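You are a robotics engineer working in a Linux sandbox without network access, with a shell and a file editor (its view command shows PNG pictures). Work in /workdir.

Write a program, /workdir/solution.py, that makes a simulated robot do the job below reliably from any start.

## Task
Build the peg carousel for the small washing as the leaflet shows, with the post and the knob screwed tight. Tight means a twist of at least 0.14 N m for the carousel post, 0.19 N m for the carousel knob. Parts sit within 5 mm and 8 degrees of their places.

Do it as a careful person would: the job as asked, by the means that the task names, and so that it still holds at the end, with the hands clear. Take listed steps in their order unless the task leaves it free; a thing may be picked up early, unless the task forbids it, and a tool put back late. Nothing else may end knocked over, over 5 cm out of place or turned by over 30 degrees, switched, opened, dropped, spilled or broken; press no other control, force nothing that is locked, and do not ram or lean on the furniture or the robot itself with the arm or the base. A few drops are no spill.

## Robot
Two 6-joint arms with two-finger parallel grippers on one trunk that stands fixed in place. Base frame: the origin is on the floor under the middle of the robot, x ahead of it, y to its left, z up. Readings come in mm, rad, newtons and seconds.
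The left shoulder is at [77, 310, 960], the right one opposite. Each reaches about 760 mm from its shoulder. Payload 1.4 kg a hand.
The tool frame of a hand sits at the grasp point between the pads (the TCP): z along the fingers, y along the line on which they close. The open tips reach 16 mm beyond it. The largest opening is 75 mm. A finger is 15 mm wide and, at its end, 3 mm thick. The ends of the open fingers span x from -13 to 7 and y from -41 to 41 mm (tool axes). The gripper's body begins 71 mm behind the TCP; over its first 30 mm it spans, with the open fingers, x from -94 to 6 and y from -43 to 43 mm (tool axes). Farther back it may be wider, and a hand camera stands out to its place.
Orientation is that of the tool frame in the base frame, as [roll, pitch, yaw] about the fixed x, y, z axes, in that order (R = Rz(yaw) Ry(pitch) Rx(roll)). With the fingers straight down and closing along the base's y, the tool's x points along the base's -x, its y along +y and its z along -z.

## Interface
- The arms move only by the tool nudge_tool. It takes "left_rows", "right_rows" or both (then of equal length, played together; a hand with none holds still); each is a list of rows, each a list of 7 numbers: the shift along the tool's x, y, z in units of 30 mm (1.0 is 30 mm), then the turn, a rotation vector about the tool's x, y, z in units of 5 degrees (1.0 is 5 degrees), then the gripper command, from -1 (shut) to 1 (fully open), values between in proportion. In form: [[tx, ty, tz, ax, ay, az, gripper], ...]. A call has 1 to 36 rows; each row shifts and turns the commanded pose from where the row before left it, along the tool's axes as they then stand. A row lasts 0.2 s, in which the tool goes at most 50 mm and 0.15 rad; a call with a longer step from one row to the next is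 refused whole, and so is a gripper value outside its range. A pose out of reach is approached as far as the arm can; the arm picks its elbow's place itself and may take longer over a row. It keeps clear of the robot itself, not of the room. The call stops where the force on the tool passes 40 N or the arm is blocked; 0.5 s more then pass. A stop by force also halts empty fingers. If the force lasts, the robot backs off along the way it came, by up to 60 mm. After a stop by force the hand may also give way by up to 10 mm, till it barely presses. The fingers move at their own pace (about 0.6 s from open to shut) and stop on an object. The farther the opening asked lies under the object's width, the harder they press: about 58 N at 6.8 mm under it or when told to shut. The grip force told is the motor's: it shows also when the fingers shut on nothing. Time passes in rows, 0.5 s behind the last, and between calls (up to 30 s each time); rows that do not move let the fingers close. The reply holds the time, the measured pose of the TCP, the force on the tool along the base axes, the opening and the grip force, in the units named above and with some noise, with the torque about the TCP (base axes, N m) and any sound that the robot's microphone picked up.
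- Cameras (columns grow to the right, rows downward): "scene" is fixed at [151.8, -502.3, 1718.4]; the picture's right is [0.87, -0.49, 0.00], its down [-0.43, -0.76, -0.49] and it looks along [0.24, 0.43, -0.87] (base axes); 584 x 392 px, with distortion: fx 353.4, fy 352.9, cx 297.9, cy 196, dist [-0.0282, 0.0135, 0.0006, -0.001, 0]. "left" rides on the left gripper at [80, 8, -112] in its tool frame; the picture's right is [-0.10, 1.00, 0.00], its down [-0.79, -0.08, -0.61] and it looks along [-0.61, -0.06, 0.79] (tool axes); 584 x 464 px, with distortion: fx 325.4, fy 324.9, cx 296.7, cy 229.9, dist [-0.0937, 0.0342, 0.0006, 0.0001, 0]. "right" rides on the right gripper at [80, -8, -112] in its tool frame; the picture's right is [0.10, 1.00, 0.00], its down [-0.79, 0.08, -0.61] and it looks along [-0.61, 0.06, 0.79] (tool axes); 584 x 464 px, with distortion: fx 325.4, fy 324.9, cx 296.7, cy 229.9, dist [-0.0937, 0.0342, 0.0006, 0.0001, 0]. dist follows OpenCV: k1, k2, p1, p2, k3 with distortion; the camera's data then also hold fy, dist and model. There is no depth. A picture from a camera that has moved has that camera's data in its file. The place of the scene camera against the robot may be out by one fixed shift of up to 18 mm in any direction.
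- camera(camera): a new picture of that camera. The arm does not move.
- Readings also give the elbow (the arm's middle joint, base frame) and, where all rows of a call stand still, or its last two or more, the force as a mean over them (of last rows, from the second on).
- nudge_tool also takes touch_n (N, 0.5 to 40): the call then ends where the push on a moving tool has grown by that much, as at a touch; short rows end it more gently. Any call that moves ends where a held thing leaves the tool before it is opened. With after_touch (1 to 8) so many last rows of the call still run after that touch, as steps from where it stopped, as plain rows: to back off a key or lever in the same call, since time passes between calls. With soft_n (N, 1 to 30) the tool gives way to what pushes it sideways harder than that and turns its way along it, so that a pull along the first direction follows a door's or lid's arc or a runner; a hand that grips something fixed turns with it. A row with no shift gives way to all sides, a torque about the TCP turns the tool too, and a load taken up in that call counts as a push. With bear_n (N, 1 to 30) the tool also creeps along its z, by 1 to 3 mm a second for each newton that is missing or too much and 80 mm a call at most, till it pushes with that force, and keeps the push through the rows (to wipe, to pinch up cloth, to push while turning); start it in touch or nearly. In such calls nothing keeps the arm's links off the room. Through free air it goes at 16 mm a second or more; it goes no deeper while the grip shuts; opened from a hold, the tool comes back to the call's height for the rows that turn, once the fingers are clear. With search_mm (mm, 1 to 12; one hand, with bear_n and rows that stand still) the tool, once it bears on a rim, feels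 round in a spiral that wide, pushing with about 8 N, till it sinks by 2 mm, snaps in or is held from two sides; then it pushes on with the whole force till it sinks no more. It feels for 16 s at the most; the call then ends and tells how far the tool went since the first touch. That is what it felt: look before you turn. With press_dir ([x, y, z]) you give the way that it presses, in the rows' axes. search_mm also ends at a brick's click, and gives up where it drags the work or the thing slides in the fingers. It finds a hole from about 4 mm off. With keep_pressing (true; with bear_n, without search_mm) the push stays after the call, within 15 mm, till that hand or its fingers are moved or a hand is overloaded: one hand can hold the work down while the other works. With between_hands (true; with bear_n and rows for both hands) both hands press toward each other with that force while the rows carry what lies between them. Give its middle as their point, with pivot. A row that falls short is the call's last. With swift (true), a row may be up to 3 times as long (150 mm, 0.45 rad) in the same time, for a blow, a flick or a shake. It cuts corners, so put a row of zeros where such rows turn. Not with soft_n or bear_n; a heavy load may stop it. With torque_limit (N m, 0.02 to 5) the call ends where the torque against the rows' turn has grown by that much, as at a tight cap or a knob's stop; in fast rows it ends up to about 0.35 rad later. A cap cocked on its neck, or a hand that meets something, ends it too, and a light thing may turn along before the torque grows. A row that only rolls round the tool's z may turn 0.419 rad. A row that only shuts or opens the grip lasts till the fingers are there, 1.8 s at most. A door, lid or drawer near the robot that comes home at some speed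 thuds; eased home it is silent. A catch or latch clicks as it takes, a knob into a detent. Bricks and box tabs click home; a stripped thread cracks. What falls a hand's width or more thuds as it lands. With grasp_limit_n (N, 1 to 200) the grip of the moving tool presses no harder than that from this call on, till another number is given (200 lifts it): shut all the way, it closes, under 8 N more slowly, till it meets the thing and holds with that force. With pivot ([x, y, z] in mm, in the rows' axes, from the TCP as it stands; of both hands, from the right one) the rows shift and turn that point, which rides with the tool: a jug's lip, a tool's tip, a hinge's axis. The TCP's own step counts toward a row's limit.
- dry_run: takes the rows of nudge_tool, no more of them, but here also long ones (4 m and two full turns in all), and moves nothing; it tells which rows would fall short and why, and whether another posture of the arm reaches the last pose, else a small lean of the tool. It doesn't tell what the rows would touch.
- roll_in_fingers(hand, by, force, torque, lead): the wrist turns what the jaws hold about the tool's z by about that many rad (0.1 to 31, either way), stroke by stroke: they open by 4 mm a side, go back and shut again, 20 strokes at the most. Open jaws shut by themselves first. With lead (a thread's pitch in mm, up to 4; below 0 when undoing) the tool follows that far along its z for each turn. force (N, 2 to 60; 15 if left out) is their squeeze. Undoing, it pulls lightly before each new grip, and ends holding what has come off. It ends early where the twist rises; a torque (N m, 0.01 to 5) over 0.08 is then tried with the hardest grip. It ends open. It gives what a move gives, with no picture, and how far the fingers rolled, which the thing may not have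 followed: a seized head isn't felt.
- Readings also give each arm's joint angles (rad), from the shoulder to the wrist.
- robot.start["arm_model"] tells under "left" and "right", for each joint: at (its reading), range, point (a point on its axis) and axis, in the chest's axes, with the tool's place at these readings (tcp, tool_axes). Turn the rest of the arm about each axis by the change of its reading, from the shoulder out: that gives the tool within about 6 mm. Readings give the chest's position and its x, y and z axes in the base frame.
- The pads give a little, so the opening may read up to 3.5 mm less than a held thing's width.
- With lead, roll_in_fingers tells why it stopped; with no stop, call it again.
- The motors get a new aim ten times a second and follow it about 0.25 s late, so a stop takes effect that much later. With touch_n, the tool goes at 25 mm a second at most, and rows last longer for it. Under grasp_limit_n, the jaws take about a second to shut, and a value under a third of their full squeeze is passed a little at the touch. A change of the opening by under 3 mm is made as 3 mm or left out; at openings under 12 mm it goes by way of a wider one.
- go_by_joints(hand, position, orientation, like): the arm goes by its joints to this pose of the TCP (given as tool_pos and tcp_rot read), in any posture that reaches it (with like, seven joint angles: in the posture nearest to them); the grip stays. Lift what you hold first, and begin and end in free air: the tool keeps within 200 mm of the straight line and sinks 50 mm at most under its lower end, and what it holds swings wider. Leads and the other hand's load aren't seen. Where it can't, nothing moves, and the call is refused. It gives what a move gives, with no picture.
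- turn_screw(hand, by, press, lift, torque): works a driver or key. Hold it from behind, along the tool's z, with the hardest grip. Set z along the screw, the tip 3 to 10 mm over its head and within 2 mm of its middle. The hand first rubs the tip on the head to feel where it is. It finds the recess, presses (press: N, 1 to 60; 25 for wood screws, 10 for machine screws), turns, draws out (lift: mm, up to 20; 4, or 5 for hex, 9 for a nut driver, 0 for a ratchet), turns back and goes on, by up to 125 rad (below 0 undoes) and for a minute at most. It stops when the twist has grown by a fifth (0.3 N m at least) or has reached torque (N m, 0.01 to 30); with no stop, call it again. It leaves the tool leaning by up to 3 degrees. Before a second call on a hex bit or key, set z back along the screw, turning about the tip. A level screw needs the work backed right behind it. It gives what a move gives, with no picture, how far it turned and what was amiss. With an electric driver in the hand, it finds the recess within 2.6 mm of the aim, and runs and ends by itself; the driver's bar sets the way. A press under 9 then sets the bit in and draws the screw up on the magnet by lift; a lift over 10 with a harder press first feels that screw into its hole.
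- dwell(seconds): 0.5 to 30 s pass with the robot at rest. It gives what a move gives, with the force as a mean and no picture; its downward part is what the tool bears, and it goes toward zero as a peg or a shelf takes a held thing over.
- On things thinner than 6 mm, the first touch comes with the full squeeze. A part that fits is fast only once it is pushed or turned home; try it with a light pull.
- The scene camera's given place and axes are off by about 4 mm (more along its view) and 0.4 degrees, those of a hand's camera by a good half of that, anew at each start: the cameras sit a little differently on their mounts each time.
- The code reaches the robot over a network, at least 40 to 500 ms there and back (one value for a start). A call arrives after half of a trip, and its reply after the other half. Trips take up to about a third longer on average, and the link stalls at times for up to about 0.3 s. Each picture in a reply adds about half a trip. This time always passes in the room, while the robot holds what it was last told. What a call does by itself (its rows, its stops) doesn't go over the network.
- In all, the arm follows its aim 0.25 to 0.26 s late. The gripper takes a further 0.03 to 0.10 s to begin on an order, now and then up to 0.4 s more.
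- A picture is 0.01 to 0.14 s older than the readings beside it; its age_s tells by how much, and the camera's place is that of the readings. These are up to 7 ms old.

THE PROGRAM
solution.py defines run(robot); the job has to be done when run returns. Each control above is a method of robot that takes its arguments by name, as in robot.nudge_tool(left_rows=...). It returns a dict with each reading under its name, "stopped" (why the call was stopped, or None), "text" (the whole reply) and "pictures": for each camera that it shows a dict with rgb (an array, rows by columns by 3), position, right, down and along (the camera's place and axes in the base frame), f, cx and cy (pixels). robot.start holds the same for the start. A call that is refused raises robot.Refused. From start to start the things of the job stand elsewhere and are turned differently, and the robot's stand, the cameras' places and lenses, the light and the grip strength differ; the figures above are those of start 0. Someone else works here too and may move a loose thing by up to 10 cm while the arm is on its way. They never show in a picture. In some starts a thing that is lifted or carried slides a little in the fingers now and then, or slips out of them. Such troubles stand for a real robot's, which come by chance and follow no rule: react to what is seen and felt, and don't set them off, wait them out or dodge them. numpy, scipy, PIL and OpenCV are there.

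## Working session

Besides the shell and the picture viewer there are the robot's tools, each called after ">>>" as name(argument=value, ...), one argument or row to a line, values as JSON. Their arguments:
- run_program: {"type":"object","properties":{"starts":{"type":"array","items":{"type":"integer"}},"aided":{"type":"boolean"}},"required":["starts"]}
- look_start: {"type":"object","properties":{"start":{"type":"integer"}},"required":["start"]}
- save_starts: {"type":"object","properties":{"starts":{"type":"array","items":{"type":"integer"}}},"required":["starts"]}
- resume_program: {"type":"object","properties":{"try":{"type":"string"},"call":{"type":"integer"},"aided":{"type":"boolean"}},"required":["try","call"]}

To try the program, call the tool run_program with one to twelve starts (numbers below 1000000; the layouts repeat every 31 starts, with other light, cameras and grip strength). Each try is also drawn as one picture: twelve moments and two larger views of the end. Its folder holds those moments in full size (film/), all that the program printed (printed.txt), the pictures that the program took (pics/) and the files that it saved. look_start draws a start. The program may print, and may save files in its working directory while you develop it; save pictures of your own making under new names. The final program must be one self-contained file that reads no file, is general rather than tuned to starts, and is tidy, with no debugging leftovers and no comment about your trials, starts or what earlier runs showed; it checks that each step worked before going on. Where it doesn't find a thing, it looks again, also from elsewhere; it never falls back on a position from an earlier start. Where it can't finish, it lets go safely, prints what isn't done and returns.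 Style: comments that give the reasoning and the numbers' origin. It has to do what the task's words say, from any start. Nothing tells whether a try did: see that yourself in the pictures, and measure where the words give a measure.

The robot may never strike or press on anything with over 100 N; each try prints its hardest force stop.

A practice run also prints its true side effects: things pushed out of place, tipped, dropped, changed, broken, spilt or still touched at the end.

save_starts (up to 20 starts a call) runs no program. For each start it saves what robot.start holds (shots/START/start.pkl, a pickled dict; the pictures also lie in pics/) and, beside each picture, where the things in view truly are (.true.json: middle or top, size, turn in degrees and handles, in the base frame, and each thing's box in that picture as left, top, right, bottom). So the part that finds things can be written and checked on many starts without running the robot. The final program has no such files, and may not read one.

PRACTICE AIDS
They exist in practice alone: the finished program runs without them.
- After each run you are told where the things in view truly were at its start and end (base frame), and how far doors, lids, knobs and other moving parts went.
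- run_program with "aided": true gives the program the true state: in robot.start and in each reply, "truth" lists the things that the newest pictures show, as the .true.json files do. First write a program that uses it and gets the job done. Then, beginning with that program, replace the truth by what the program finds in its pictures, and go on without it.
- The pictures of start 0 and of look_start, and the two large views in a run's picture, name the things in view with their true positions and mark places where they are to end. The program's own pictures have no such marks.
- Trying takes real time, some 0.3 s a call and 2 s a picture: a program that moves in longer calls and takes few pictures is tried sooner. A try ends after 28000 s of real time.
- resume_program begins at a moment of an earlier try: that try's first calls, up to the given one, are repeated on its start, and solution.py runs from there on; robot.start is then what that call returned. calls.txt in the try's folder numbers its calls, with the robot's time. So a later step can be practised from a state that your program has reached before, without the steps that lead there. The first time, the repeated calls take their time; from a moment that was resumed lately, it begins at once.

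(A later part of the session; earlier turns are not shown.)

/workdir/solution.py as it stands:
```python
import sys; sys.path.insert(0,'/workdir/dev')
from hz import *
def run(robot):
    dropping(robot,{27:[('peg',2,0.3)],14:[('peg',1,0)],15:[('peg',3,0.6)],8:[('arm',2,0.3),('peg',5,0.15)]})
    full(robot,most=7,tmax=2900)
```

>>> run_program(
  starts=[151,138,139,132,154,125,126,127,129,152,153,124],
  aided=true,
)

```text
start 151: the program ran to its end; ended at 1967 s after 1173 calls; force stops 0; side effects: none; picture: runs/039_start151/film.png
truly, at the start (base frame, mm): carousel foot middle [508.0, 245.0, 771.0], turned -92.0 degrees; drip dish middle [583.0, -34.0, 772.0], turned -95.0 degrees; carousel hub middle [378.0, -126.0, 785.0], turned -95.0 degrees; carousel arm middle [352.0, 536.0, 778.0], turned -90.0 degrees; hanging peg middle [366.0, 39.0, 793.0], turned -95.0 degrees; carousel arm middle [396.0, 536.0, 778.0], turned -90.0 degrees; hanging peg middle [361.0, -23.0, 793.0], turned -95.0 degrees; carousel arm middle [440.0, 536.0, 778.0], turned -90.0 degrees; hanging peg middle [428.0, 34.0, 793.0], turned -95.0 degrees; carousel arm middle [484.0, 535.0, 778.0], turned -90.0 degrees; hanging peg middle [423.0, -28.0, 793.0], turned -95.0 degrees; carousel arm middle [528.0, 535.0, 778.0], turned -90.0 degrees; hanging peg middle [490.0, 29.0, 793.0], turned -95.0 degrees; carousel arm middle [572.0, 535.0, 778.0], turned -90.0 degrees; hanging peg middle [461.0, -11.0, 793.0], turned -75.0 degrees; clamp disc middle [493.0, -135.0, 768.0], turned -95.0 degrees
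truly, at the end (base frame, mm): carousel foot middle [368.0, 286.0, 771.0], turned -127.0 degrees; drip dish middle [368.0, 285.0, 786.0], turned -113.0 degrees; carousel hub middle [367.0, 286.0, 953.0], turned 35.0 degrees; carousel arm middle [374.0, 200.0, 949.0], turned -85.0 degrees; hanging peg middle [493.0, 228.0, 947.0], turned -25.0 degrees; carousel arm middle [296.0, 237.0, 949.0], turned -145.0 degrees; hanging peg middle [240.0, 342.0, 947.0], turned -25.0 degrees; carousel arm middle [446.0, 250.0, 949.0], turned -25.0 degrees; hanging peg middle [253.0, 208.0, 947.0], turned -145.0 degrees; carousel arm middle [439.0, 334.0, 949.0], turned 34.0 degrees; hanging peg middle [379.0, 148.0, 947.0], turned -85.0 degrees; carousel arm middle [360.0, 372.0, 949.0], turned 95.0 degrees; hanging peg middle [356.0, 425.0, 947.0], turned -85.0 degrees; carousel arm middle [288.0, 321.0, 949.0], turned 156.0 degrees; hanging peg middle [482.0, 363.0, 948.0], turned 34.0 degrees; clamp disc middle [368.0, 286.0, 974.0], turned -110.0 degrees
layout 27 [('peg', 2, 0.3)]
The post is tight at 0.30 N m.
The knob is tight at 0.38 N m.
fitting the peg: the peg slipped out of the fingers
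The carousel is built.
4632s real, 1967s robot, fitted 17

start 138: the program ran to its end; ended at 1813 s after 1195 calls; force stops 0; side effects: none; picture: runs/039_start138/film.png
truly, at the start (base frame, mm): carousel foot middle [476.0, 285.0, 771.0], turned 168.0 degrees; drip dish middle [587.0, 32.0, 772.0], turned -88.0 degrees; carousel hub middle [394.0, -82.0, 785.0], turned -88.0 degrees; carousel arm middle [359.0, 625.0, 778.0], turned -95.0 degrees; hanging peg middle [364.0, 81.0, 793.0], turned -88.0 degrees; carousel arm middle [403.0, 621.0, 778.0], turned -95.0 degrees; hanging peg middle [366.0, 19.0, 793.0], turned -88.0 degrees; carousel arm middle [447.0, 617.0, 778.0], turned -95.0 degrees; hanging peg middle [426.0, 82.0, 793.0], turned -88.0 degrees; carousel arm middle [491.0, 613.0, 778.0], turned -95.0 degrees; hanging peg middle [428.0, 20.0, 793.0], turned -88.0 degrees; carousel arm middle [535.0, 609.0, 778.0], turned -95.0 degrees; hanging peg middle [488.0, 84.0, 793.0], turned -88.0 degrees; carousel arm middle [578.0, 605.0, 778.0], turned -95.0 degrees; hanging peg middle [469.0, 46.0, 793.0], turned 137.0 degrees; clamp disc middle [508.0, -78.0, 768.0], turned -88.0 degrees
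truly, at the end (base frame, mm): carousel foot middle [391.0, 276.0, 771.0], turned 166.0 degrees; drip dish middle [392.0, 276.0, 786.0], turned -111.0 degrees; carousel hub middle [392.0, 276.0, 953.0], turned 50.0 degrees; carousel arm middle [421.0, 195.0, 949.0], turned -70.0 degrees; hanging peg middle [303.0, 167.0, 947.0], turned -129.0 degrees; carousel arm middle [337.0, 208.0, 949.0], turned -129.0 degrees; hanging peg middle [340.0, 405.0, 947.0], turned -68.0 degrees; carousel arm middle [477.0, 260.0, 949.0], turned -11.0 degrees; hanging peg middle [528.0, 249.0, 947.0], turned 169.0 degrees; carousel arm middle [446.0, 343.0, 949.0], turned 51.0 degrees; hanging peg middle [439.0, 144.0, 947.0], turned -70.0 degrees; carousel arm middle [360.0, 356.0, 949.0], turned 112.0 degrees; hanging peg middle [479.0, 384.0, 947.0], turned -129.0 degrees; carousel arm middle [306.0, 288.0, 949.0], turned 173.0 degrees; hanging peg middle [254.0, 294.0, 947.0], turned 171.0 degrees; clamp disc middle [392.0, 275.0, 974.0], turned -83.0 degrees
layout 14 [('peg', 1, 0)]
The post is tight at 0.35 N m.
The knob is tight at 0.27 N m.
fitting the peg: the peg slipped out of the fingers
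The carousel is built.
4403s real, 1813s robot, fitted 17

start 139: the program ran to its end; ended at 2051 s after 1028 calls; force stops 0; side effects: none; picture: runs/039_start139/film.png
truly, at the start (base frame, mm): carousel foot middle [480.0, 76.0, 771.0], turned 172.0 degrees; drip dish middle [533.0, -177.0, 772.0], turned -94.0 degrees; carousel hub middle [329.0, -271.0, 785.0], turned -94.0 degrees; carousel arm middle [307.0, 359.0, 778.0], turned -86.0 degrees; hanging peg middle [315.0, -107.0, 793.0], turned -94.0 degrees; carousel arm middle [351.0, 362.0, 778.0], turned -86.0 degrees; hanging peg middle [311.0, -169.0, 793.0], turned -94.0 degrees; carousel arm middle [395.0, 366.0, 778.0], turned -86.0 degrees; hanging peg middle [376.0, -111.0, 793.0], turned -94.0 degrees; carousel arm middle [438.0, 369.0, 778.0], turned -86.0 degrees; hanging peg middle [372.0, -173.0, 793.0], turned -94.0 degrees; carousel arm middle [482.0, 372.0, 778.0], turned -86.0 degrees; hanging peg middle [438.0, -115.0, 793.0], turned -94.0 degrees; carousel arm middle [526.0, 375.0, 778.0], turned -86.0 degrees; hanging peg middle [434.0, -177.0, 793.0], turned -94.0 degrees; clamp disc middle [444.0, -279.0, 768.0], turned -94.0 degrees
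truly, at the end (base frame, mm): carousel foot middle [335.0, 130.0, 771.0], turned 168.0 degrees; drip dish middle [334.0, 131.0, 786.0], turned -4.0 degrees; carousel hub middle [335.0, 130.0, 953.0], turned -65.0 degrees; carousel arm middle [248.0, 138.0, 950.0], turned 175.0 degrees; hanging peg middle [278.0, 258.0, 947.0], turned -67.0 degrees; carousel arm middle [299.0, 209.0, 949.0], turned 114.0 degrees; hanging peg middle [394.0, 5.0, 947.0], turned -63.0 degrees; carousel arm middle [284.0, 60.0, 949.0], turned -127.0 degrees; hanging peg middle [252.0, 18.0, 948.0], turned -127.0 degrees; carousel arm middle [385.0, 201.0, 949.0], turned 55.0 degrees; hanging peg middle [474.0, 121.0, 947.0], turned -4.0 degrees; carousel arm middle [421.0, 124.0, 949.0], turned -3.0 degrees; hanging peg middle [449.0, -62.0, 771.0], turned 170.0 degrees; carousel arm middle [371.0, 52.0, 949.0], turned -64.0 degrees; hanging peg middle [415.0, 244.0, 946.0], turned -125.0 degrees; clamp disc middle [335.0, 130.0, 974.0], turned -46.0 degrees
layout 15 [('peg', 3, 0.6)]
fitting the dish: the dish slipped out of the fingers
The post is tight at 0.42 N m.
The knob is tight at 0.26 N m.
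fitting the peg: the peg slipped out of the fingers
fitting the peg: no peg is to be found where a hand can take it
fitting the peg: no peg is to be found where a hand can take it
fitting the peg: no peg is to be found where a hand can take it
fitting the peg: no peg is to be found where a hand can take it
fitting the peg: no peg is to be found where a hand can take it
fitting the peg: no peg is to be found where a hand can take it
EXC prog.Trouble: cap
Not done: fitting the peg and all after it.
4793s real, 2051s robot, fitted 16

start 132: the program ran to its end; ended at 1610 s after 915 calls; force stops 0; side effects: none; picture: runs/039_start132/film.png
truly, at the start (base frame, mm): carousel foot middle [504.0, 302.0, 771.0], turned -50.0 degrees; drip dish middle [570.0, 47.0, 772.0], turned -91.0 degrees; carousel hub middle [370.0, -56.0, 785.0], turned -91.0 degrees; carousel arm middle [360.0, 585.0, 778.0], turned -90.0 degrees; hanging peg middle [350.0, 108.0, 793.0], turned -91.0 degrees; carousel arm middle [404.0, 585.0, 778.0], turned -90.0 degrees; hanging peg middle [348.0, 46.0, 793.0], turned -91.0 degrees; carousel arm middle [448.0, 585.0, 778.0], turned -90.0 degrees; hanging peg middle [412.0, 106.0, 793.0], turned -91.0 degrees; carousel arm middle [492.0, 585.0, 778.0], turned -90.0 degrees; hanging peg middle [410.0, 44.0, 793.0], turned -91.0 degrees; carousel arm middle [536.0, 585.0, 778.0], turned -90.0 degrees; hanging peg middle [474.0, 105.0, 793.0], turned -91.0 degrees; carousel arm middle [580.0, 585.0, 778.0], turned -90.0 degrees; hanging peg middle [477.0, 12.0, 793.0], turned -5.0 degrees; clamp disc middle [485.0, -59.0, 768.0], turned -91.0 degrees
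truly, at the end (base frame, mm): carousel foot middle [423.0, 343.0, 771.0], turned -86.0 degrees; drip dish middle [423.0, 343.0, 786.0], turned -85.0 degrees; carousel hub middle [424.0, 343.0, 953.0], turned -152.0 degrees; carousel arm middle [428.0, 429.0, 948.0], turned 88.0 degrees; hanging peg middle [350.0, 108.0, 793.0], turned -91.0 degrees; carousel arm middle [500.0, 384.0, 948.0], turned 28.0 degrees; hanging peg middle [348.0, 46.0, 793.0], turned -91.0 degrees; carousel arm middle [350.0, 389.0, 948.0], turned 148.0 degrees; hanging peg middle [412.0, 106.0, 793.0], turned -91.0 degrees; carousel arm middle [497.0, 297.0, 948.0], turned -32.0 degrees; hanging peg middle [410.0, 44.0, 793.0], turned -91.0 degrees; carousel arm middle [421.0, 256.0, 948.0], turned -92.0 degrees; hanging peg middle [474.0, 105.0, 793.0], turned -91.0 degrees; carousel arm middle [347.0, 303.0, 948.0], turned -152.0 degrees; hanging peg middle [477.0, 12.0, 793.0], turned -5.0 degrees; clamp disc middle [424.0, 342.0, 975.0], turned -47.0 degrees
layout 8 [('arm', 2, 0.3), ('peg', 5, 0.15)]
The post is tight at 0.34 N m.
fitting the arm: the arm slipped out of the fingers
fitting the arm: the arm doesn't go in
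fitting the arm: no place for the arm comes within reach
fitting the knob: no knob is to be found where a hand can take it
fitting the knob: no knob is to be found where a hand can take it
fitting the knob: no knob is to be found where a hand can take it
fitting the knob: no knob is to be found where a hand can take it
fitting the knob: no knob is to be found where a hand can take it
EXC prog.Trouble: cap
Not done: fitting the knob and all after it.
3568s real, 1610s robot, fitted 10

start 154: the program ran to its end; ended at 1949 s after 1316 calls; force stops 0; side effects: none; picture: runs/039_start154/film.png
truly, at the start (base frame, mm): carousel foot middle [411.0, 207.0, 771.0], turned 16.0 degrees; drip dish middle [530.0, -77.0, 772.0], turned -92.0 degrees; carousel hub middle [329.0, -178.0, 785.0], turned -92.0 degrees; carousel arm middle [298.0, 489.0, 778.0], turned -89.0 degrees; hanging peg middle [310.0, -14.0, 793.0], turned -92.0 degrees; carousel arm middle [342.0, 490.0, 778.0], turned -89.0 degrees; hanging peg middle [308.0, -76.0, 793.0], turned -92.0 degrees; carousel arm middle [386.0, 491.0, 778.0], turned -89.0 degrees; hanging peg middle [372.0, -16.0, 793.0], turned -92.0 degrees; carousel arm middle [425.0, 563.0, 768.0], turned -90.0 degrees; hanging peg middle [370.0, -78.0, 793.0], turned -92.0 degrees; carousel arm middle [474.0, 493.0, 778.0], turned -89.0 degrees; hanging peg middle [434.0, -19.0, 793.0], turned -92.0 degrees; carousel arm middle [518.0, 494.0, 778.0], turned -89.0 degrees; hanging peg middle [432.0, -81.0, 793.0], turned -92.0 degrees; clamp disc middle [444.0, -182.0, 768.0], turned -92.0 degrees
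truly, at the end (base frame, mm): carousel foot middle [473.0, 210.0, 771.0], turned 9.0 degrees; drip dish middle [473.0, 209.0, 786.0], turned -115.0 degrees; carousel hub middle [472.0, 210.0, 953.0], turned 153.0 degrees; carousel arm middle [545.0, 257.0, 949.0], turned 33.0 degrees; hanging peg middle [589.0, 287.0, 947.0], turned 33.0 degrees; carousel arm middle [550.0, 171.0, 949.0], turned -26.0 degrees; hanging peg middle [347.0, 272.0, 947.0], turned -27.0 degrees; carousel arm middle [477.0, 123.0, 949.0], turned -86.0 degrees; hanging peg middle [464.0, 350.0, 947.0], turned -87.0 degrees; carousel arm middle [398.0, 166.0, 949.0], turned -151.0 degrees; hanging peg middle [481.0, 70.0, 947.0], turned -86.0 degrees; carousel arm middle [395.0, 248.0, 949.0], turned 153.0 degrees; hanging peg middle [352.0, 140.0, 948.0], turned -151.0 degrees; carousel arm middle [467.0, 296.0, 949.0], turned 93.0 degrees; hanging peg middle [598.0, 148.0, 947.0], turned -26.0 degrees; clamp disc middle [473.0, 210.0, 974.0], turned -139.0 degrees
layout 30 []
The post is tight at 0.26 N m.
The knob is tight at 0.29 N m.
fitting the peg: the peg doesn't go in
The carousel is built.
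5061s real, 1948s robot, fitted 17

start 125: the program ran to its end; ended at 2181 s after 1200 calls; force stops 0; side effects: none; picture: runs/039_start125/film.png
truly, at the start (base frame, mm): carousel foot middle [477.0, 139.0, 771.0], turned 113.0 degrees; drip dish middle [537.0, -134.0, 772.0], turned -96.0 degrees; carousel hub middle [330.0, -222.0, 785.0], turned -96.0 degrees; carousel arm middle [304.0, 440.0, 778.0], turned -91.0 degrees; hanging peg middle [322.0, -57.0, 793.0], turned -96.0 degrees; carousel arm middle [348.0, 439.0, 778.0], turned -91.0 degrees; hanging peg middle [315.0, -119.0, 793.0], turned -96.0 degrees; carousel arm middle [406.0, 537.0, 768.0], turned 0.0 degrees; hanging peg middle [383.0, -64.0, 793.0], turned -96.0 degrees; carousel arm middle [442.0, 487.0, 769.0], turned -92.0 degrees; hanging peg middle [377.0, -125.0, 793.0], turned -96.0 degrees; carousel arm middle [480.0, 437.0, 778.0], turned -91.0 degrees; hanging peg middle [445.0, -70.0, 793.0], turned -96.0 degrees; carousel arm middle [524.0, 436.0, 778.0], turned -91.0 degrees; hanging peg middle [439.0, -131.0, 793.0], turned -96.0 degrees; clamp disc middle [445.0, -234.0, 768.0], turned -96.0 degrees
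truly, at the end (base frame, mm): carousel foot middle [410.0, 193.0, 771.0], turned 83.0 degrees; drip dish middle [410.0, 193.0, 786.0], turned -144.0 degrees; carousel hub middle [410.0, 193.0, 953.0], turned -93.0 degrees; carousel arm middle [337.0, 240.0, 949.0], turned 148.0 degrees; hanging peg middle [292.0, 267.0, 947.0], turned -32.0 degrees; carousel arm middle [486.0, 234.0, 950.0], turned 30.0 degrees; hanging peg middle [414.0, 332.0, 947.0], turned -92.0 degrees; carousel arm middle [483.0, 146.0, 949.0], turned -32.0 degrees; hanging peg middle [404.0, 54.0, 947.0], turned -94.0 degrees; carousel arm middle [413.0, 279.0, 949.0], turned 89.0 degrees; hanging peg middle [528.0, 119.0, 947.0], turned -32.0 degrees; carousel arm middle [406.0, 106.0, 949.0], turned -92.0 degrees; hanging peg middle [287.0, 128.0, 947.0], turned -156.0 degrees; carousel arm middle [333.0, 153.0, 949.0], turned -152.0 degrees; hanging peg middle [532.0, 260.0, 947.0], turned 30.0 degrees; clamp disc middle [411.0, 193.0, 975.0], turned -105.0 degrees
layout 1 []
The post is tight at 0.21 N m.
fitting the arm: the arm isn't where it was
fitting the arm: there is no clear way for the hand
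tightening the knob: the knob doesn't get tight
The knob is tight at 0.70 N m.
The carousel is built.
5196s real, 2181s robot, fitted 17

start 126: the program ran to its end; ended at 1659 s after 1103 calls; force stops 0; side effects: none; picture: runs/039_start126/film.png
truly, at the start (base frame, mm): carousel foot middle [453.0, 264.0, 771.0], turned 155.0 degrees; drip dish middle [540.0, 2.0, 772.0], turned -89.0 degrees; carousel hub middle [345.0, -109.0, 785.0], turned -89.0 degrees; carousel arm middle [305.0, 527.0, 778.0], turned -93.0 degrees; hanging peg middle [317.0, 53.0, 793.0], turned -89.0 degrees; carousel arm middle [348.0, 525.0, 778.0], turned -93.0 degrees; hanging peg middle [318.0, -9.0, 793.0], turned -89.0 degrees; carousel arm middle [392.0, 523.0, 778.0], turned -93.0 degrees; hanging peg middle [379.0, 55.0, 793.0], turned -89.0 degrees; carousel arm middle [436.0, 521.0, 778.0], turned -93.0 degrees; hanging peg middle [380.0, -7.0, 793.0], turned -89.0 degrees; carousel arm middle [492.0, 530.0, 768.0], turned -173.0 degrees; hanging peg middle [441.0, 56.0, 793.0], turned -89.0 degrees; carousel arm middle [524.0, 517.0, 778.0], turned -93.0 degrees; hanging peg middle [441.0, 17.0, 793.0], turned -73.0 degrees; clamp disc middle [460.0, -107.0, 768.0], turned -89.0 degrees
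truly, at the end (base frame, mm): carousel foot middle [492.0, 289.0, 771.0], turned 150.0 degrees; drip dish middle [492.0, 289.0, 786.0], turned -71.0 degrees; carousel hub middle [492.0, 289.0, 953.0], turned -168.0 degrees; carousel arm middle [550.0, 225.0, 949.0], turned -47.0 degrees; hanging peg middle [628.0, 317.0, 947.0], turned 12.0 degrees; carousel arm middle [434.0, 354.0, 949.0], turned 132.0 degrees; hanging peg middle [399.0, 393.0, 947.0], turned -48.0 degrees; carousel arm middle [576.0, 306.0, 949.0], turned 12.0 degrees; hanging peg middle [538.0, 420.0, 947.0], turned -109.0 degrees; carousel arm middle [463.0, 207.0, 949.0], turned -110.0 degrees; carousel arm middle [520.0, 370.0, 949.0], turned 71.0 degrees; hanging peg middle [586.0, 187.0, 947.0], turned -48.0 degrees; clamp disc middle [492.0, 289.0, 974.0], turned -72.0 degrees; carousel post middle [492.0, 289.0, 884.0], turned -126.0 degrees; carousel knob middle [492.0, 289.0, 992.0], turned -50.0 degrees; carousel arm tray middle [440.0, 527.0, 768.0], turned -93.0 degrees
layout 2 []
fitting the dish: the dish isn't where it was
The post is tight at 0.41 N m.
The knob is tight at 0.32 N m.
The carousel is built.
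3991s real, 1658s robot, fitted 17

start 127: the program ran to its end; ended at 1746 s after 1103 calls; force stops 0; side effects: none; picture: runs/039_start127/film.png
truly, at the start (base frame, mm): carousel foot middle [567.0, 119.0, 771.0], turned 142.0 degrees; drip dish middle [589.0, -165.0, 772.0], turned -97.0 degrees; carousel hub middle [381.0, -249.0, 785.0], turned -97.0 degrees; carousel arm middle [354.0, 397.0, 778.0], turned -92.0 degrees; hanging peg middle [375.0, -84.0, 793.0], turned -97.0 degrees; carousel arm middle [398.0, 395.0, 778.0], turned -92.0 degrees; hanging peg middle [368.0, -146.0, 793.0], turned -97.0 degrees; carousel arm middle [442.0, 394.0, 778.0], turned -92.0 degrees; hanging peg middle [437.0, -92.0, 793.0], turned -97.0 degrees; carousel arm middle [478.0, 422.0, 768.0], turned -81.0 degrees; hanging peg middle [429.0, -153.0, 793.0], turned -97.0 degrees; carousel arm middle [530.0, 390.0, 778.0], turned -92.0 degrees; hanging peg middle [498.0, -99.0, 793.0], turned -97.0 degrees; carousel arm middle [574.0, 389.0, 778.0], turned -92.0 degrees; hanging peg middle [491.0, -161.0, 793.0], turned -97.0 degrees; clamp disc middle [495.0, -263.0, 768.0], turned -97.0 degrees
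truly, at the end (base frame, mm): carousel foot middle [395.0, 158.0, 771.0], turned 147.0 degrees; drip dish middle [394.0, 158.0, 786.0], turned -27.0 degrees; carousel hub middle [395.0, 157.0, 953.0], turned 130.0 degrees; carousel arm middle [480.0, 174.0, 949.0], turned 12.0 degrees; hanging peg middle [257.0, 140.0, 947.0], turned -173.0 degrees; carousel arm middle [423.0, 239.0, 949.0], turned 72.0 degrees; hanging peg middle [440.0, 290.0, 947.0], turned -104.0 degrees; carousel arm middle [451.0, 92.0, 949.0], turned -49.0 degrees; hanging peg middle [349.0, 27.0, 947.0], turned -110.0 degrees; carousel arm middle [366.0, 76.0, 949.0], turned -109.0 degrees; hanging peg middle [304.0, 263.0, 947.0], turned -49.0 degrees; carousel arm middle [310.0, 145.0, 949.0], turned -173.0 degrees; hanging peg middle [486.0, 51.0, 947.0], turned -49.0 degrees; carousel arm middle [339.0, 223.0, 949.0], turned 131.0 degrees; hanging peg middle [532.0, 186.0, 947.0], turned 12.0 degrees; clamp disc middle [396.0, 158.0, 974.0], turned -111.0 degrees
layout 3 []
The post is tight at 0.37 N m.
fitting the arm: the arm isn't where it was
The knob is tight at 0.26 N m.
fitting the peg: the peg sits turned in the fingers
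fitting the peg: the peg sits turned in the fingers
fitting the peg: the peg sits turned in the fingers
fitting the peg: the peg sits turned in the fingers
The carousel is built.
4366s real, 1746s robot, fitted 17

start 129: the program ran to its end; ended at 1688 s after 1092 calls; force stops 0; side effects: none; picture: runs/039_start129/film.png
truly, at the start (base frame, mm): carousel foot middle [428.0, 99.0, 771.0], turned -126.0 degrees; drip dish middle [540.0, -140.0, 772.0], turned -87.0 degrees; carousel hub middle [350.0, -258.0, 785.0], turned -87.0 degrees; carousel arm middle [308.0, 368.0, 778.0], turned -89.0 degrees; hanging peg middle [316.0, -97.0, 793.0], turned -87.0 degrees; carousel arm middle [352.0, 369.0, 778.0], turned -89.0 degrees; hanging peg middle [319.0, -159.0, 793.0], turned -87.0 degrees; carousel arm middle [381.0, 469.0, 768.0], turned 6.0 degrees; hanging peg middle [378.0, -94.0, 793.0], turned -87.0 degrees; carousel arm middle [440.0, 370.0, 778.0], turned -89.0 degrees; hanging peg middle [381.0, -156.0, 793.0], turned -87.0 degrees; carousel arm middle [484.0, 371.0, 778.0], turned -89.0 degrees; hanging peg middle [440.0, -90.0, 793.0], turned -87.0 degrees; carousel arm middle [528.0, 371.0, 778.0], turned -89.0 degrees; hanging peg middle [443.0, -152.0, 793.0], turned -87.0 degrees; clamp disc middle [464.0, -252.0, 768.0], turned -87.0 degrees
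truly, at the end (base frame, mm): carousel foot middle [385.0, 137.0, 771.0], turned -134.0 degrees; drip dish middle [386.0, 137.0, 786.0], turned -30.0 degrees; carousel hub middle [385.0, 137.0, 953.0], turned -61.0 degrees; carousel arm middle [299.0, 139.0, 949.0], turned 179.0 degrees; hanging peg middle [452.0, 15.0, 947.0], turned -61.0 degrees; carousel arm middle [344.0, 214.0, 949.0], turned 118.0 degrees; hanging peg middle [246.0, 140.0, 947.0], turned -2.0 degrees; carousel arm middle [472.0, 137.0, 949.0], turned 0.0 degrees; hanging peg middle [319.0, 261.0, 947.0], turned -61.0 degrees; carousel arm middle [430.0, 211.0, 949.0], turned 60.0 degrees; hanging peg middle [524.0, 137.0, 948.0], turned 0.0 degrees; carousel arm middle [341.0, 62.0, 949.0], turned -120.0 degrees; hanging peg middle [314.0, 17.0, 947.0], turned -119.0 degrees; carousel arm middle [427.0, 61.0, 949.0], turned -61.0 degrees; hanging peg middle [457.0, 257.0, 947.0], turned -121.0 degrees; clamp disc middle [385.0, 137.0, 975.0], turned -46.0 degrees
layout 5 []
The post is tight at 0.30 N m.
The knob is tight at 0.27 N m.
The carousel is built.
4171s real, 1688s robot, fitted 17

start 152: the program ran to its end; ended at 1709 s after 1146 calls; force stops 0; side effects: none; picture: runs/039_start152/film.png
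truly, at the start (base frame, mm): carousel foot middle [437.0, 231.0, 771.0], turned -27.0 degrees; drip dish middle [480.0, -47.0, 772.0], turned -93.0 degrees; carousel hub middle [278.0, -144.0, 785.0], turned -93.0 degrees; carousel arm middle [257.0, 501.0, 778.0], turned -82.0 degrees; hanging peg middle [262.0, 20.0, 793.0], turned -93.0 degrees; carousel arm middle [300.0, 508.0, 778.0], turned -82.0 degrees; hanging peg middle [258.0, -42.0, 793.0], turned -93.0 degrees; carousel arm middle [318.0, 610.0, 768.0], turned 17.0 degrees; hanging peg middle [324.0, 17.0, 793.0], turned -93.0 degrees; carousel arm middle [387.0, 520.0, 778.0], turned -82.0 degrees; hanging peg middle [320.0, -45.0, 793.0], turned -93.0 degrees; carousel arm middle [431.0, 526.0, 778.0], turned -82.0 degrees; hanging peg middle [386.0, 13.0, 793.0], turned -93.0 degrees; carousel arm middle [474.0, 532.0, 778.0], turned -82.0 degrees; hanging peg middle [382.0, -49.0, 793.0], turned -93.0 degrees; clamp disc middle [392.0, -150.0, 768.0], turned -93.0 degrees
truly, at the end (base frame, mm): carousel foot middle [440.0, 269.0, 771.0], turned -57.0 degrees; drip dish middle [441.0, 269.0, 786.0], turned -90.0 degrees; carousel hub middle [440.0, 269.0, 953.0], turned 178.0 degrees; carousel arm middle [526.0, 266.0, 949.0], turned -2.0 degrees; hanging peg middle [579.0, 263.0, 947.0], turned -4.0 degrees; carousel arm middle [486.0, 343.0, 949.0], turned 59.0 degrees; hanging peg middle [300.0, 276.0, 947.0], turned -2.0 degrees; carousel arm middle [393.0, 197.0, 949.0], turned -123.0 degrees; hanging peg middle [364.0, 152.0, 947.0], turned -123.0 degrees; carousel arm middle [353.0, 273.0, 949.0], turned 178.0 degrees; hanging peg middle [513.0, 388.0, 947.0], turned 58.0 degrees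; carousel arm middle [399.0, 346.0, 949.0], turned 119.0 degrees; hanging peg middle [373.0, 392.0, 947.0], turned -61.0 degrees; carousel arm middle [480.0, 193.0, 949.0], turned -63.0 degrees; hanging peg middle [504.0, 145.0, 947.0], turned -63.0 degrees; clamp disc middle [441.0, 269.0, 974.0], turned -48.0 degrees
layout 28 []
placing the foot: the foot isn't where it was
The post is tight at 0.27 N m.
The knob is tight at 0.26 N m.
The carousel is built.
4269s real, 1708s robot, fitted 17

start 153: the program ran to its end; ended at 1785 s after 1213 calls; force stops 0; side effects: none; picture: runs/039_start153/film.png
truly, at the start (base frame, mm): carousel foot middle [502.0, 153.0, 771.0], turned -69.0 degrees; drip dish middle [581.0, -123.0, 772.0], turned -95.0 degrees; carousel hub middle [375.0, -212.0, 785.0], turned -95.0 degrees; carousel arm middle [347.0, 401.0, 778.0], turned -88.0 degrees; hanging peg middle [366.0, -47.0, 793.0], turned -95.0 degrees; carousel arm middle [391.0, 402.0, 778.0], turned -88.0 degrees; hanging peg middle [360.0, -109.0, 793.0], turned -95.0 degrees; carousel arm middle [435.0, 404.0, 778.0], turned -88.0 degrees; hanging peg middle [427.0, -53.0, 793.0], turned -95.0 degrees; carousel arm middle [479.0, 406.0, 778.0], turned -88.0 degrees; hanging peg middle [422.0, -115.0, 793.0], turned -95.0 degrees; carousel arm middle [511.0, 394.0, 768.0], turned 175.0 degrees; hanging peg middle [489.0, -59.0, 793.0], turned -95.0 degrees; carousel arm middle [567.0, 409.0, 778.0], turned -88.0 degrees; hanging peg middle [469.0, -96.0, 793.0], turned 20.0 degrees; clamp disc middle [490.0, -223.0, 768.0], turned -95.0 degrees
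truly, at the end (base frame, mm): carousel foot middle [414.0, 193.0, 771.0], turned -116.0 degrees; drip dish middle [414.0, 193.0, 786.0], turned -103.0 degrees; carousel hub middle [414.0, 193.0, 953.0], turned 89.0 degrees; carousel arm middle [337.0, 152.0, 949.0], turned -152.0 degrees; hanging peg middle [295.0, 266.0, 947.0], turned -32.0 degrees; carousel arm middle [414.0, 279.0, 949.0], turned 90.0 degrees; hanging peg middle [415.0, 332.0, 947.0], turned -91.0 degrees; carousel arm middle [490.0, 234.0, 949.0], turned 29.0 degrees; hanging peg middle [407.0, 53.0, 947.0], turned -93.0 degrees; carousel arm middle [410.0, 106.0, 949.0], turned -93.0 degrees; hanging peg middle [531.0, 118.0, 947.0], turned -32.0 degrees; carousel arm middle [340.0, 238.0, 949.0], turned 149.0 degrees; hanging peg middle [536.0, 260.0, 947.0], turned 29.0 degrees; carousel arm middle [487.0, 147.0, 949.0], turned -32.0 degrees; hanging peg middle [292.0, 127.0, 947.0], turned 28.0 degrees; clamp disc middle [414.0, 194.0, 974.0], turned -124.0 degrees
layout 29 []
fitting the dish: the hand met something
fitting the dish: the hand met something
The post is tight at 0.33 N m.
tightening the post: the arm fell short of a pose
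The knob is tight at 0.26 N m.
The carousel is built.
4424s real, 1785s robot, fitted 17

start 124: the program ran to its end; ended at 1630 s after 1054 calls; force stops 0; side effects: none; picture: runs/039_start124/film.png
truly, at the start (base frame, mm): carousel foot middle [521.0, 179.0, 771.0], turned -175.0 degrees; drip dish middle [576.0, -136.0, 772.0], turned -92.0 degrees; carousel hub middle [375.0, -236.0, 785.0], turned -92.0 degrees; carousel arm middle [357.0, 423.0, 778.0], turned -83.0 degrees; hanging peg middle [356.0, -72.0, 793.0], turned -92.0 degrees; carousel arm middle [401.0, 428.0, 778.0], turned -83.0 degrees; hanging peg middle [354.0, -134.0, 793.0], turned -92.0 degrees; carousel arm middle [445.0, 434.0, 778.0], turned -83.0 degrees; hanging peg middle [418.0, -75.0, 793.0], turned -92.0 degrees; carousel arm middle [488.0, 440.0, 778.0], turned -83.0 degrees; hanging peg middle [416.0, -137.0, 793.0], turned -92.0 degrees; carousel arm middle [532.0, 445.0, 778.0], turned -83.0 degrees; hanging peg middle [480.0, -77.0, 793.0], turned -92.0 degrees; carousel arm middle [576.0, 451.0, 778.0], turned -83.0 degrees; hanging peg middle [467.0, -166.0, 793.0], turned 86.0 degrees; clamp disc middle [489.0, -241.0, 768.0], turned -92.0 degrees
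truly, at the end (base frame, mm): carousel foot middle [382.0, 170.0, 771.0], turned -123.0 degrees; drip dish middle [382.0, 171.0, 786.0], turned -56.0 degrees; carousel hub middle [382.0, 170.0, 953.0], turned -71.0 degrees; carousel arm middle [297.0, 189.0, 949.0], turned 168.0 degrees; hanging peg middle [339.0, 304.0, 947.0], turned -71.0 degrees; carousel arm middle [355.0, 253.0, 949.0], turned 109.0 degrees; hanging peg middle [426.0, 39.0, 947.0], turned -71.0 degrees; carousel arm middle [324.0, 106.0, 949.0], turned -132.0 degrees; hanging peg middle [288.0, 67.0, 947.0], turned -131.0 degrees; carousel arm middle [440.0, 235.0, 949.0], turned 49.0 degrees; hanging peg middle [519.0, 144.0, 947.0], turned -10.0 degrees; carousel arm middle [467.0, 154.0, 949.0], turned -11.0 degrees; hanging peg middle [245.0, 200.0, 947.0], turned -12.0 degrees; carousel arm middle [409.0, 88.0, 949.0], turned -72.0 degrees; hanging peg middle [474.0, 275.0, 947.0], turned 50.0 degrees; clamp disc middle [383.0, 171.0, 974.0], turned -69.0 degrees
layout 0 []
fitting the dish: the hand met something
The post is tight at 0.41 N m.
The knob is tight at 0.29 N m.
The carousel is built.
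4151s real, 1630s robot, fitted 17
```

```bash
cp /workdir/dev/final_038.py /workdir/solution.py; cd /workdir/runs; for s in 153 124; do grep -B5 "TROUBLE the hand met\|TROUBLE the arm fell" 039_start$s/log.txt | grep -v "find " | cut -c1-260; echo ======; done
```

```text
[53 147s] look 20 right dish 0.86/1.2 peg t 0.67/0.4 peg 0.84/0.4 peg 0.76/0.1
[57 151s] look 21 right dish* 0.84/2.2 peg 0.75/1.8 peg t 0.68/0.3 peg 0.77/0.3
[57 151s] in hand [-0.02  0.85 -1.49 -0.04  0.95  1.32]
[57 151s] target 5.08 0 0.0 0
[58 154s] TEXT ['stopped in row 6 (right hand): the held thing left the tool; the commanded pose is now the measured one'] | stopped
[58 154s] TROUBLE the hand met something
--
[72 180s] look 25 left dish 0.89/2.6 foot 0.79/0.4 peg 0.81/0.2 peg t 0.89/0.1 peg 0.71/0.2 peg 0.90/0.0
[76 184s] look 26 left dish* 0.85/1.4 foot 0.71/1.2 peg t 0.70/3.2 peg 0.78/0.2 peg 0.82/0.1 peg 0.98/0.1
[76 184s] in hand [ 0.33  2.01 -0.42  0.    0.56  0.6 ]
[76 184s] target 6.86 0 0.0 0
[77 187s] TEXT ['stopped in row 6 (left hand): the held thing left the tool; the commanded pose is now the measured one'] | stopped
[77 187s] TROUBLE the hand met something
--
[321 565s] piece 1564.0 0.07 [-0.15, -0.44, 0.12] [1.6, -0.7, 2.5]
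[323 566s] look 79 left dish 0.95/0.6 foot 0.77/0.1 hub 0.78/0.4 disc 0.75/0.2 post 0.76/0.2 peg 0.70/0.2 peg 0.62/0.1
[323 566s] height [441.29 154.08 780.41]
[326 574s] piece 1584.0 0.33 [-0.07, -0.11, 0.38] [-3.1, 3.6, -0.1]
[328 576s] TEXT ['left hand out of reach, approached as far as the arm can: row 3 (row 3: joint 4 at its end (1 is at the shoulder); short by 10.0 mm and 0.0 rad)'] 
[328 576s] TROUBLE the arm fell short of a pose
======
[49 142s] look 18 left dish 0.80/0.5 peg t 0.71/0.1 peg 0.80/0.1 peg 0.94/0.0
[53 146s] look 19 left dish* 0.74/3.9 peg t 0.72/2.5 peg 0.72/0.1
[53 146s] in hand [ 0.14  2.09  0.38 -0.81  0.89  1.06]
[53 146s] target 5.07 0 0.0 0
[54 151s] TEXT ['stopped in row 11 (left hand): the held thing left the tool; the commanded pose is now the measured one'] | stopped
[54 151s] TROUBLE the hand met something
======
```

```bash
cd /workdir/runs; grep "FORCED\|TROUBLE\|plan \|relay" 039_start139/log.txt | tail -22 | cut -c1-160; tail -3 039_start139/log.txt | cut -c1-400; echo; grep "FORCED\|TROUBLE\|plan \|relay\|=====" 039_start132/log.txt | tail -42 | cut -c1-160; tail -3 039_start132/log.txt | cut -c1-400
```

```text
[1024 1995s] plan inf None 40
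[1024 1995s] plan inf None 30
[1024 1995s] plan 209.09 ('left', 'peg', 'grasp', 64, 'spin', 0) 18
[1024 1995s] plan inf None 12
[1024 1995s] plan 189.23 ('left', 'peg', 'grasp', 64, 'spin', 0) 15
[1024 1995s] plan inf None 24
[1024 1995s] plan inf None 38
[1024 1995s] plan inf None 38
[1024 1995s] plan 208.67 ('right', 'peg', 'grasp', 70, 'spin', -180) 29
[1024 1995s] plan inf None 16
[1024 1995s] plan inf None 36
[1024 1995s] plan 240.54 ('left', 'peg', 'grasp', 74, 'spin', 0) 22
[1024 1995s] plan inf None 16
[1024 1995s] plan 263.54 ('right', 'peg', 'grasp', 90, 'spin', -170) 31
[1024 1995s] plan inf None 28
[1024 1995s] plan inf None 36
[1024 1995s] plan 229.9 ('left', 'peg', 'grasp', 80, 'spin', -120) 22
[1024 1995s] plan inf None 16
[1024 1995s] plan inf None 30
[1024 1995s] plan inf None 40
[1024 1995s] TROUBLE no peg is to be found where a hand can take it
    if len(TROUBLES)>most or RB[0].t>tmax: raise Trouble('cap')
[1026 2038s] peg tray foot:3 leaflet arm tray dish:2 post hub:3 arm:2 arm:3 arm:2 arm:4 arm:4 arm:2 disc:2 knob peg:2 peg:2 peg:4 peg(81):18!T peg:5 peg:3
[1026 2038s] CHECKPOINT end 1026
[1028 2051s] 4793s real, 2051s robot, fitted 16

[911 1580s] plan inf None 105
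[911 1580s] plan 45.42 ('left', 'knob', 'grasp', 30, 'spin', 0) 4
[911 1580s] plan inf None 121
[911 1580s] plan 50.58 ('left', 'knob', 'grasp', 30, 'spin', 0) 15
[911 1580s] plan inf None 115
[911 1580s] plan 48.16 ('left', 'knob', 'grasp', 35, 'spin', 0) 14
[911 1580s] plan inf None 107
[911 1580s] plan 52.26 ('left', 'knob', 'grasp', 40, 'spin', 0) 14
[911 1580s] plan inf None 107
[911 1580s] plan 35.5 ('left', 'knob', 'grasp', 20, 'spin', 0) 2
[911 1580s] plan inf None 94
[911 1580s] plan 44.06 ('left', 'knob', 'grasp', 30, 'spin', 0) 3
[911 1580s] plan inf None 102
[911 1580s] plan 51.2 ('left', 'knob', 'grasp', 30, 'spin', 0) 16
[911 1580s] plan inf None 81
[911 1580s] plan 39.25 ('left', 'knob', 'grasp', 20, 'spin', 0) 2
[911 1580s] plan inf None 98
[911 1580s] plan 42.67 ('left', 'knob', 'grasp', 20, 'spin', 0) 9
[911 1580s] plan inf None 87
[911 1580s] plan inf None 406
[911 1580s] plan 32.08 ('left', 'knob', 'grasp', 20, 'spin', 0) 2
[911 1580s] plan inf None 82
[911 1580s] plan 43.05 ('left', 'knob', 'grasp', 35, 'spin', 0) 2
[911 1580s] plan inf None 84
[911 1580s] plan 35.19 ('left', 'knob', 'grasp', 20, 'spin', 0) 3
[911 1580s] plan inf None 78
[911 1580s] plan 43.83 ('left', 'knob', 'grasp', 20, 'spin', 0) 6
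[911 1580s] plan inf None 78
[911 1580s] plan 35.86 ('left', 'knob', 'grasp', 20, 'spin', 0) 2
[911 1580s] plan inf None 85
[911 1580s] plan 33.51 ('left', 'knob', 'grasp', 20, 'spin', 0) 2
[911 1580s] plan inf None 68
[911 1580s] plan 35.83 ('left', 'knob', 'grasp', 20, 'spin', 0) 2
[911 1580s] plan inf None 72
[911 1580s] plan 35.49 ('left', 'knob', 'grasp', 20, 'spin', 0) 2
[911 1580s] plan inf None 76
[911 1580s] plan 51.15 ('left', 'knob', 'grasp', 30, 'spin', 0) 9
[911 1580s] plan inf None 66
[911 1580s] plan 46.7 ('left', 'knob', 'grasp', 30, 'spin', 0) 3
[911 1580s] plan inf None 68
[911 1580s] TROUBLE no knob is to be found where a hand can take it
    if len(TROUBLES)>most or RB[0].t>tmax: raise Trouble('cap')
[913 1599s] peg:7 peg:6 peg:6 peg:6 peg:4 peg:4 peg tray foot:8 leaflet knob arm tray dish:8 post hub:7 arm(4):8 arm:6 arm(3):8 arm(4):7 arm(3):6 arm:5 disc:7
[913 1599s] CHECKPOINT end 913
[915 1610s] 3568s real, 1610s robot, fitted 10
```

```bash
cd /workdir; ls; ls dev; ls runs | tail -30; cmp solution.py dev/final_038.py && echo same; wc dev/src/*.py
```

```text
dev
pics
runs
shots
solution.py
start0
v
__pycache__
b0.pkl
b1.pkl
b2.pkl
build.py
bundle.py
bundle2.py
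cmp.sh
dl.py
e1.py
e40.py
e41.py
e42.py
e43.py
e44.py
e45.py
ed.py
errfit.py
ex.py
feas.py
feas2.py
final.py
final_038.py
fing.py
fing2.py
fitgeo.py
geo.py
hz.py
kin.py
lg.sh
mock.py
ov.py
prog.py
q.py
rp.py
sheet.py
side.py
src
src_026
src_028
src_029
src_032
src_033
src_035
src_036
src_037
src_038
st.py
t1.py
t10.py
t11.py
t12.py
t13.py
t14.py
t15.py
t16.py
t17.py
t18.py
t19.py
t2.py
t20.py
t21.py
t22.py
t23.py
t24.py
t25.py
t26.py
t27.py
t28.py
t3.py
t30.py
t31.py
t32.py
t33.py
t34.py
t35.py
t36.py
t37.py
t38.py
t39.py
t4.py
t5.py
t6.py
t7.py
t8.py
t9.py
util.py
vis.py
vw.sh
win.sh
x1.py
x1a.py
036_start19
036_start23
036_start30
036_start34
036_start38
036_start60
037_start10
037_start11
037_start14
037_start15
037_start16
037_start17
037_start18
037_start30
038_start114
038_start117
038_start118
038_start119
039_start124
039_start125
039_start126
039_start127
039_start129
039_start132
039_start138
039_start139
039_start151
039_start152
039_start153
039_start154
same
   204   1138   7547 dev/src/a_geometry.py
   255   2120  14449 dev/src/b_shapes.py
   250   1822  13524 dev/src/c_picture.py
   429   2874  23023 dev/src/d_world.py
   206   1572  12629 dev/src/e_finder.py
   320   2192  17468 dev/src/f_hands.py
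   492   3640  28610 dev/src/g_moves.py
   537   3311  28345 dev/src/h_job.py
  2693  18669 145595 total
```

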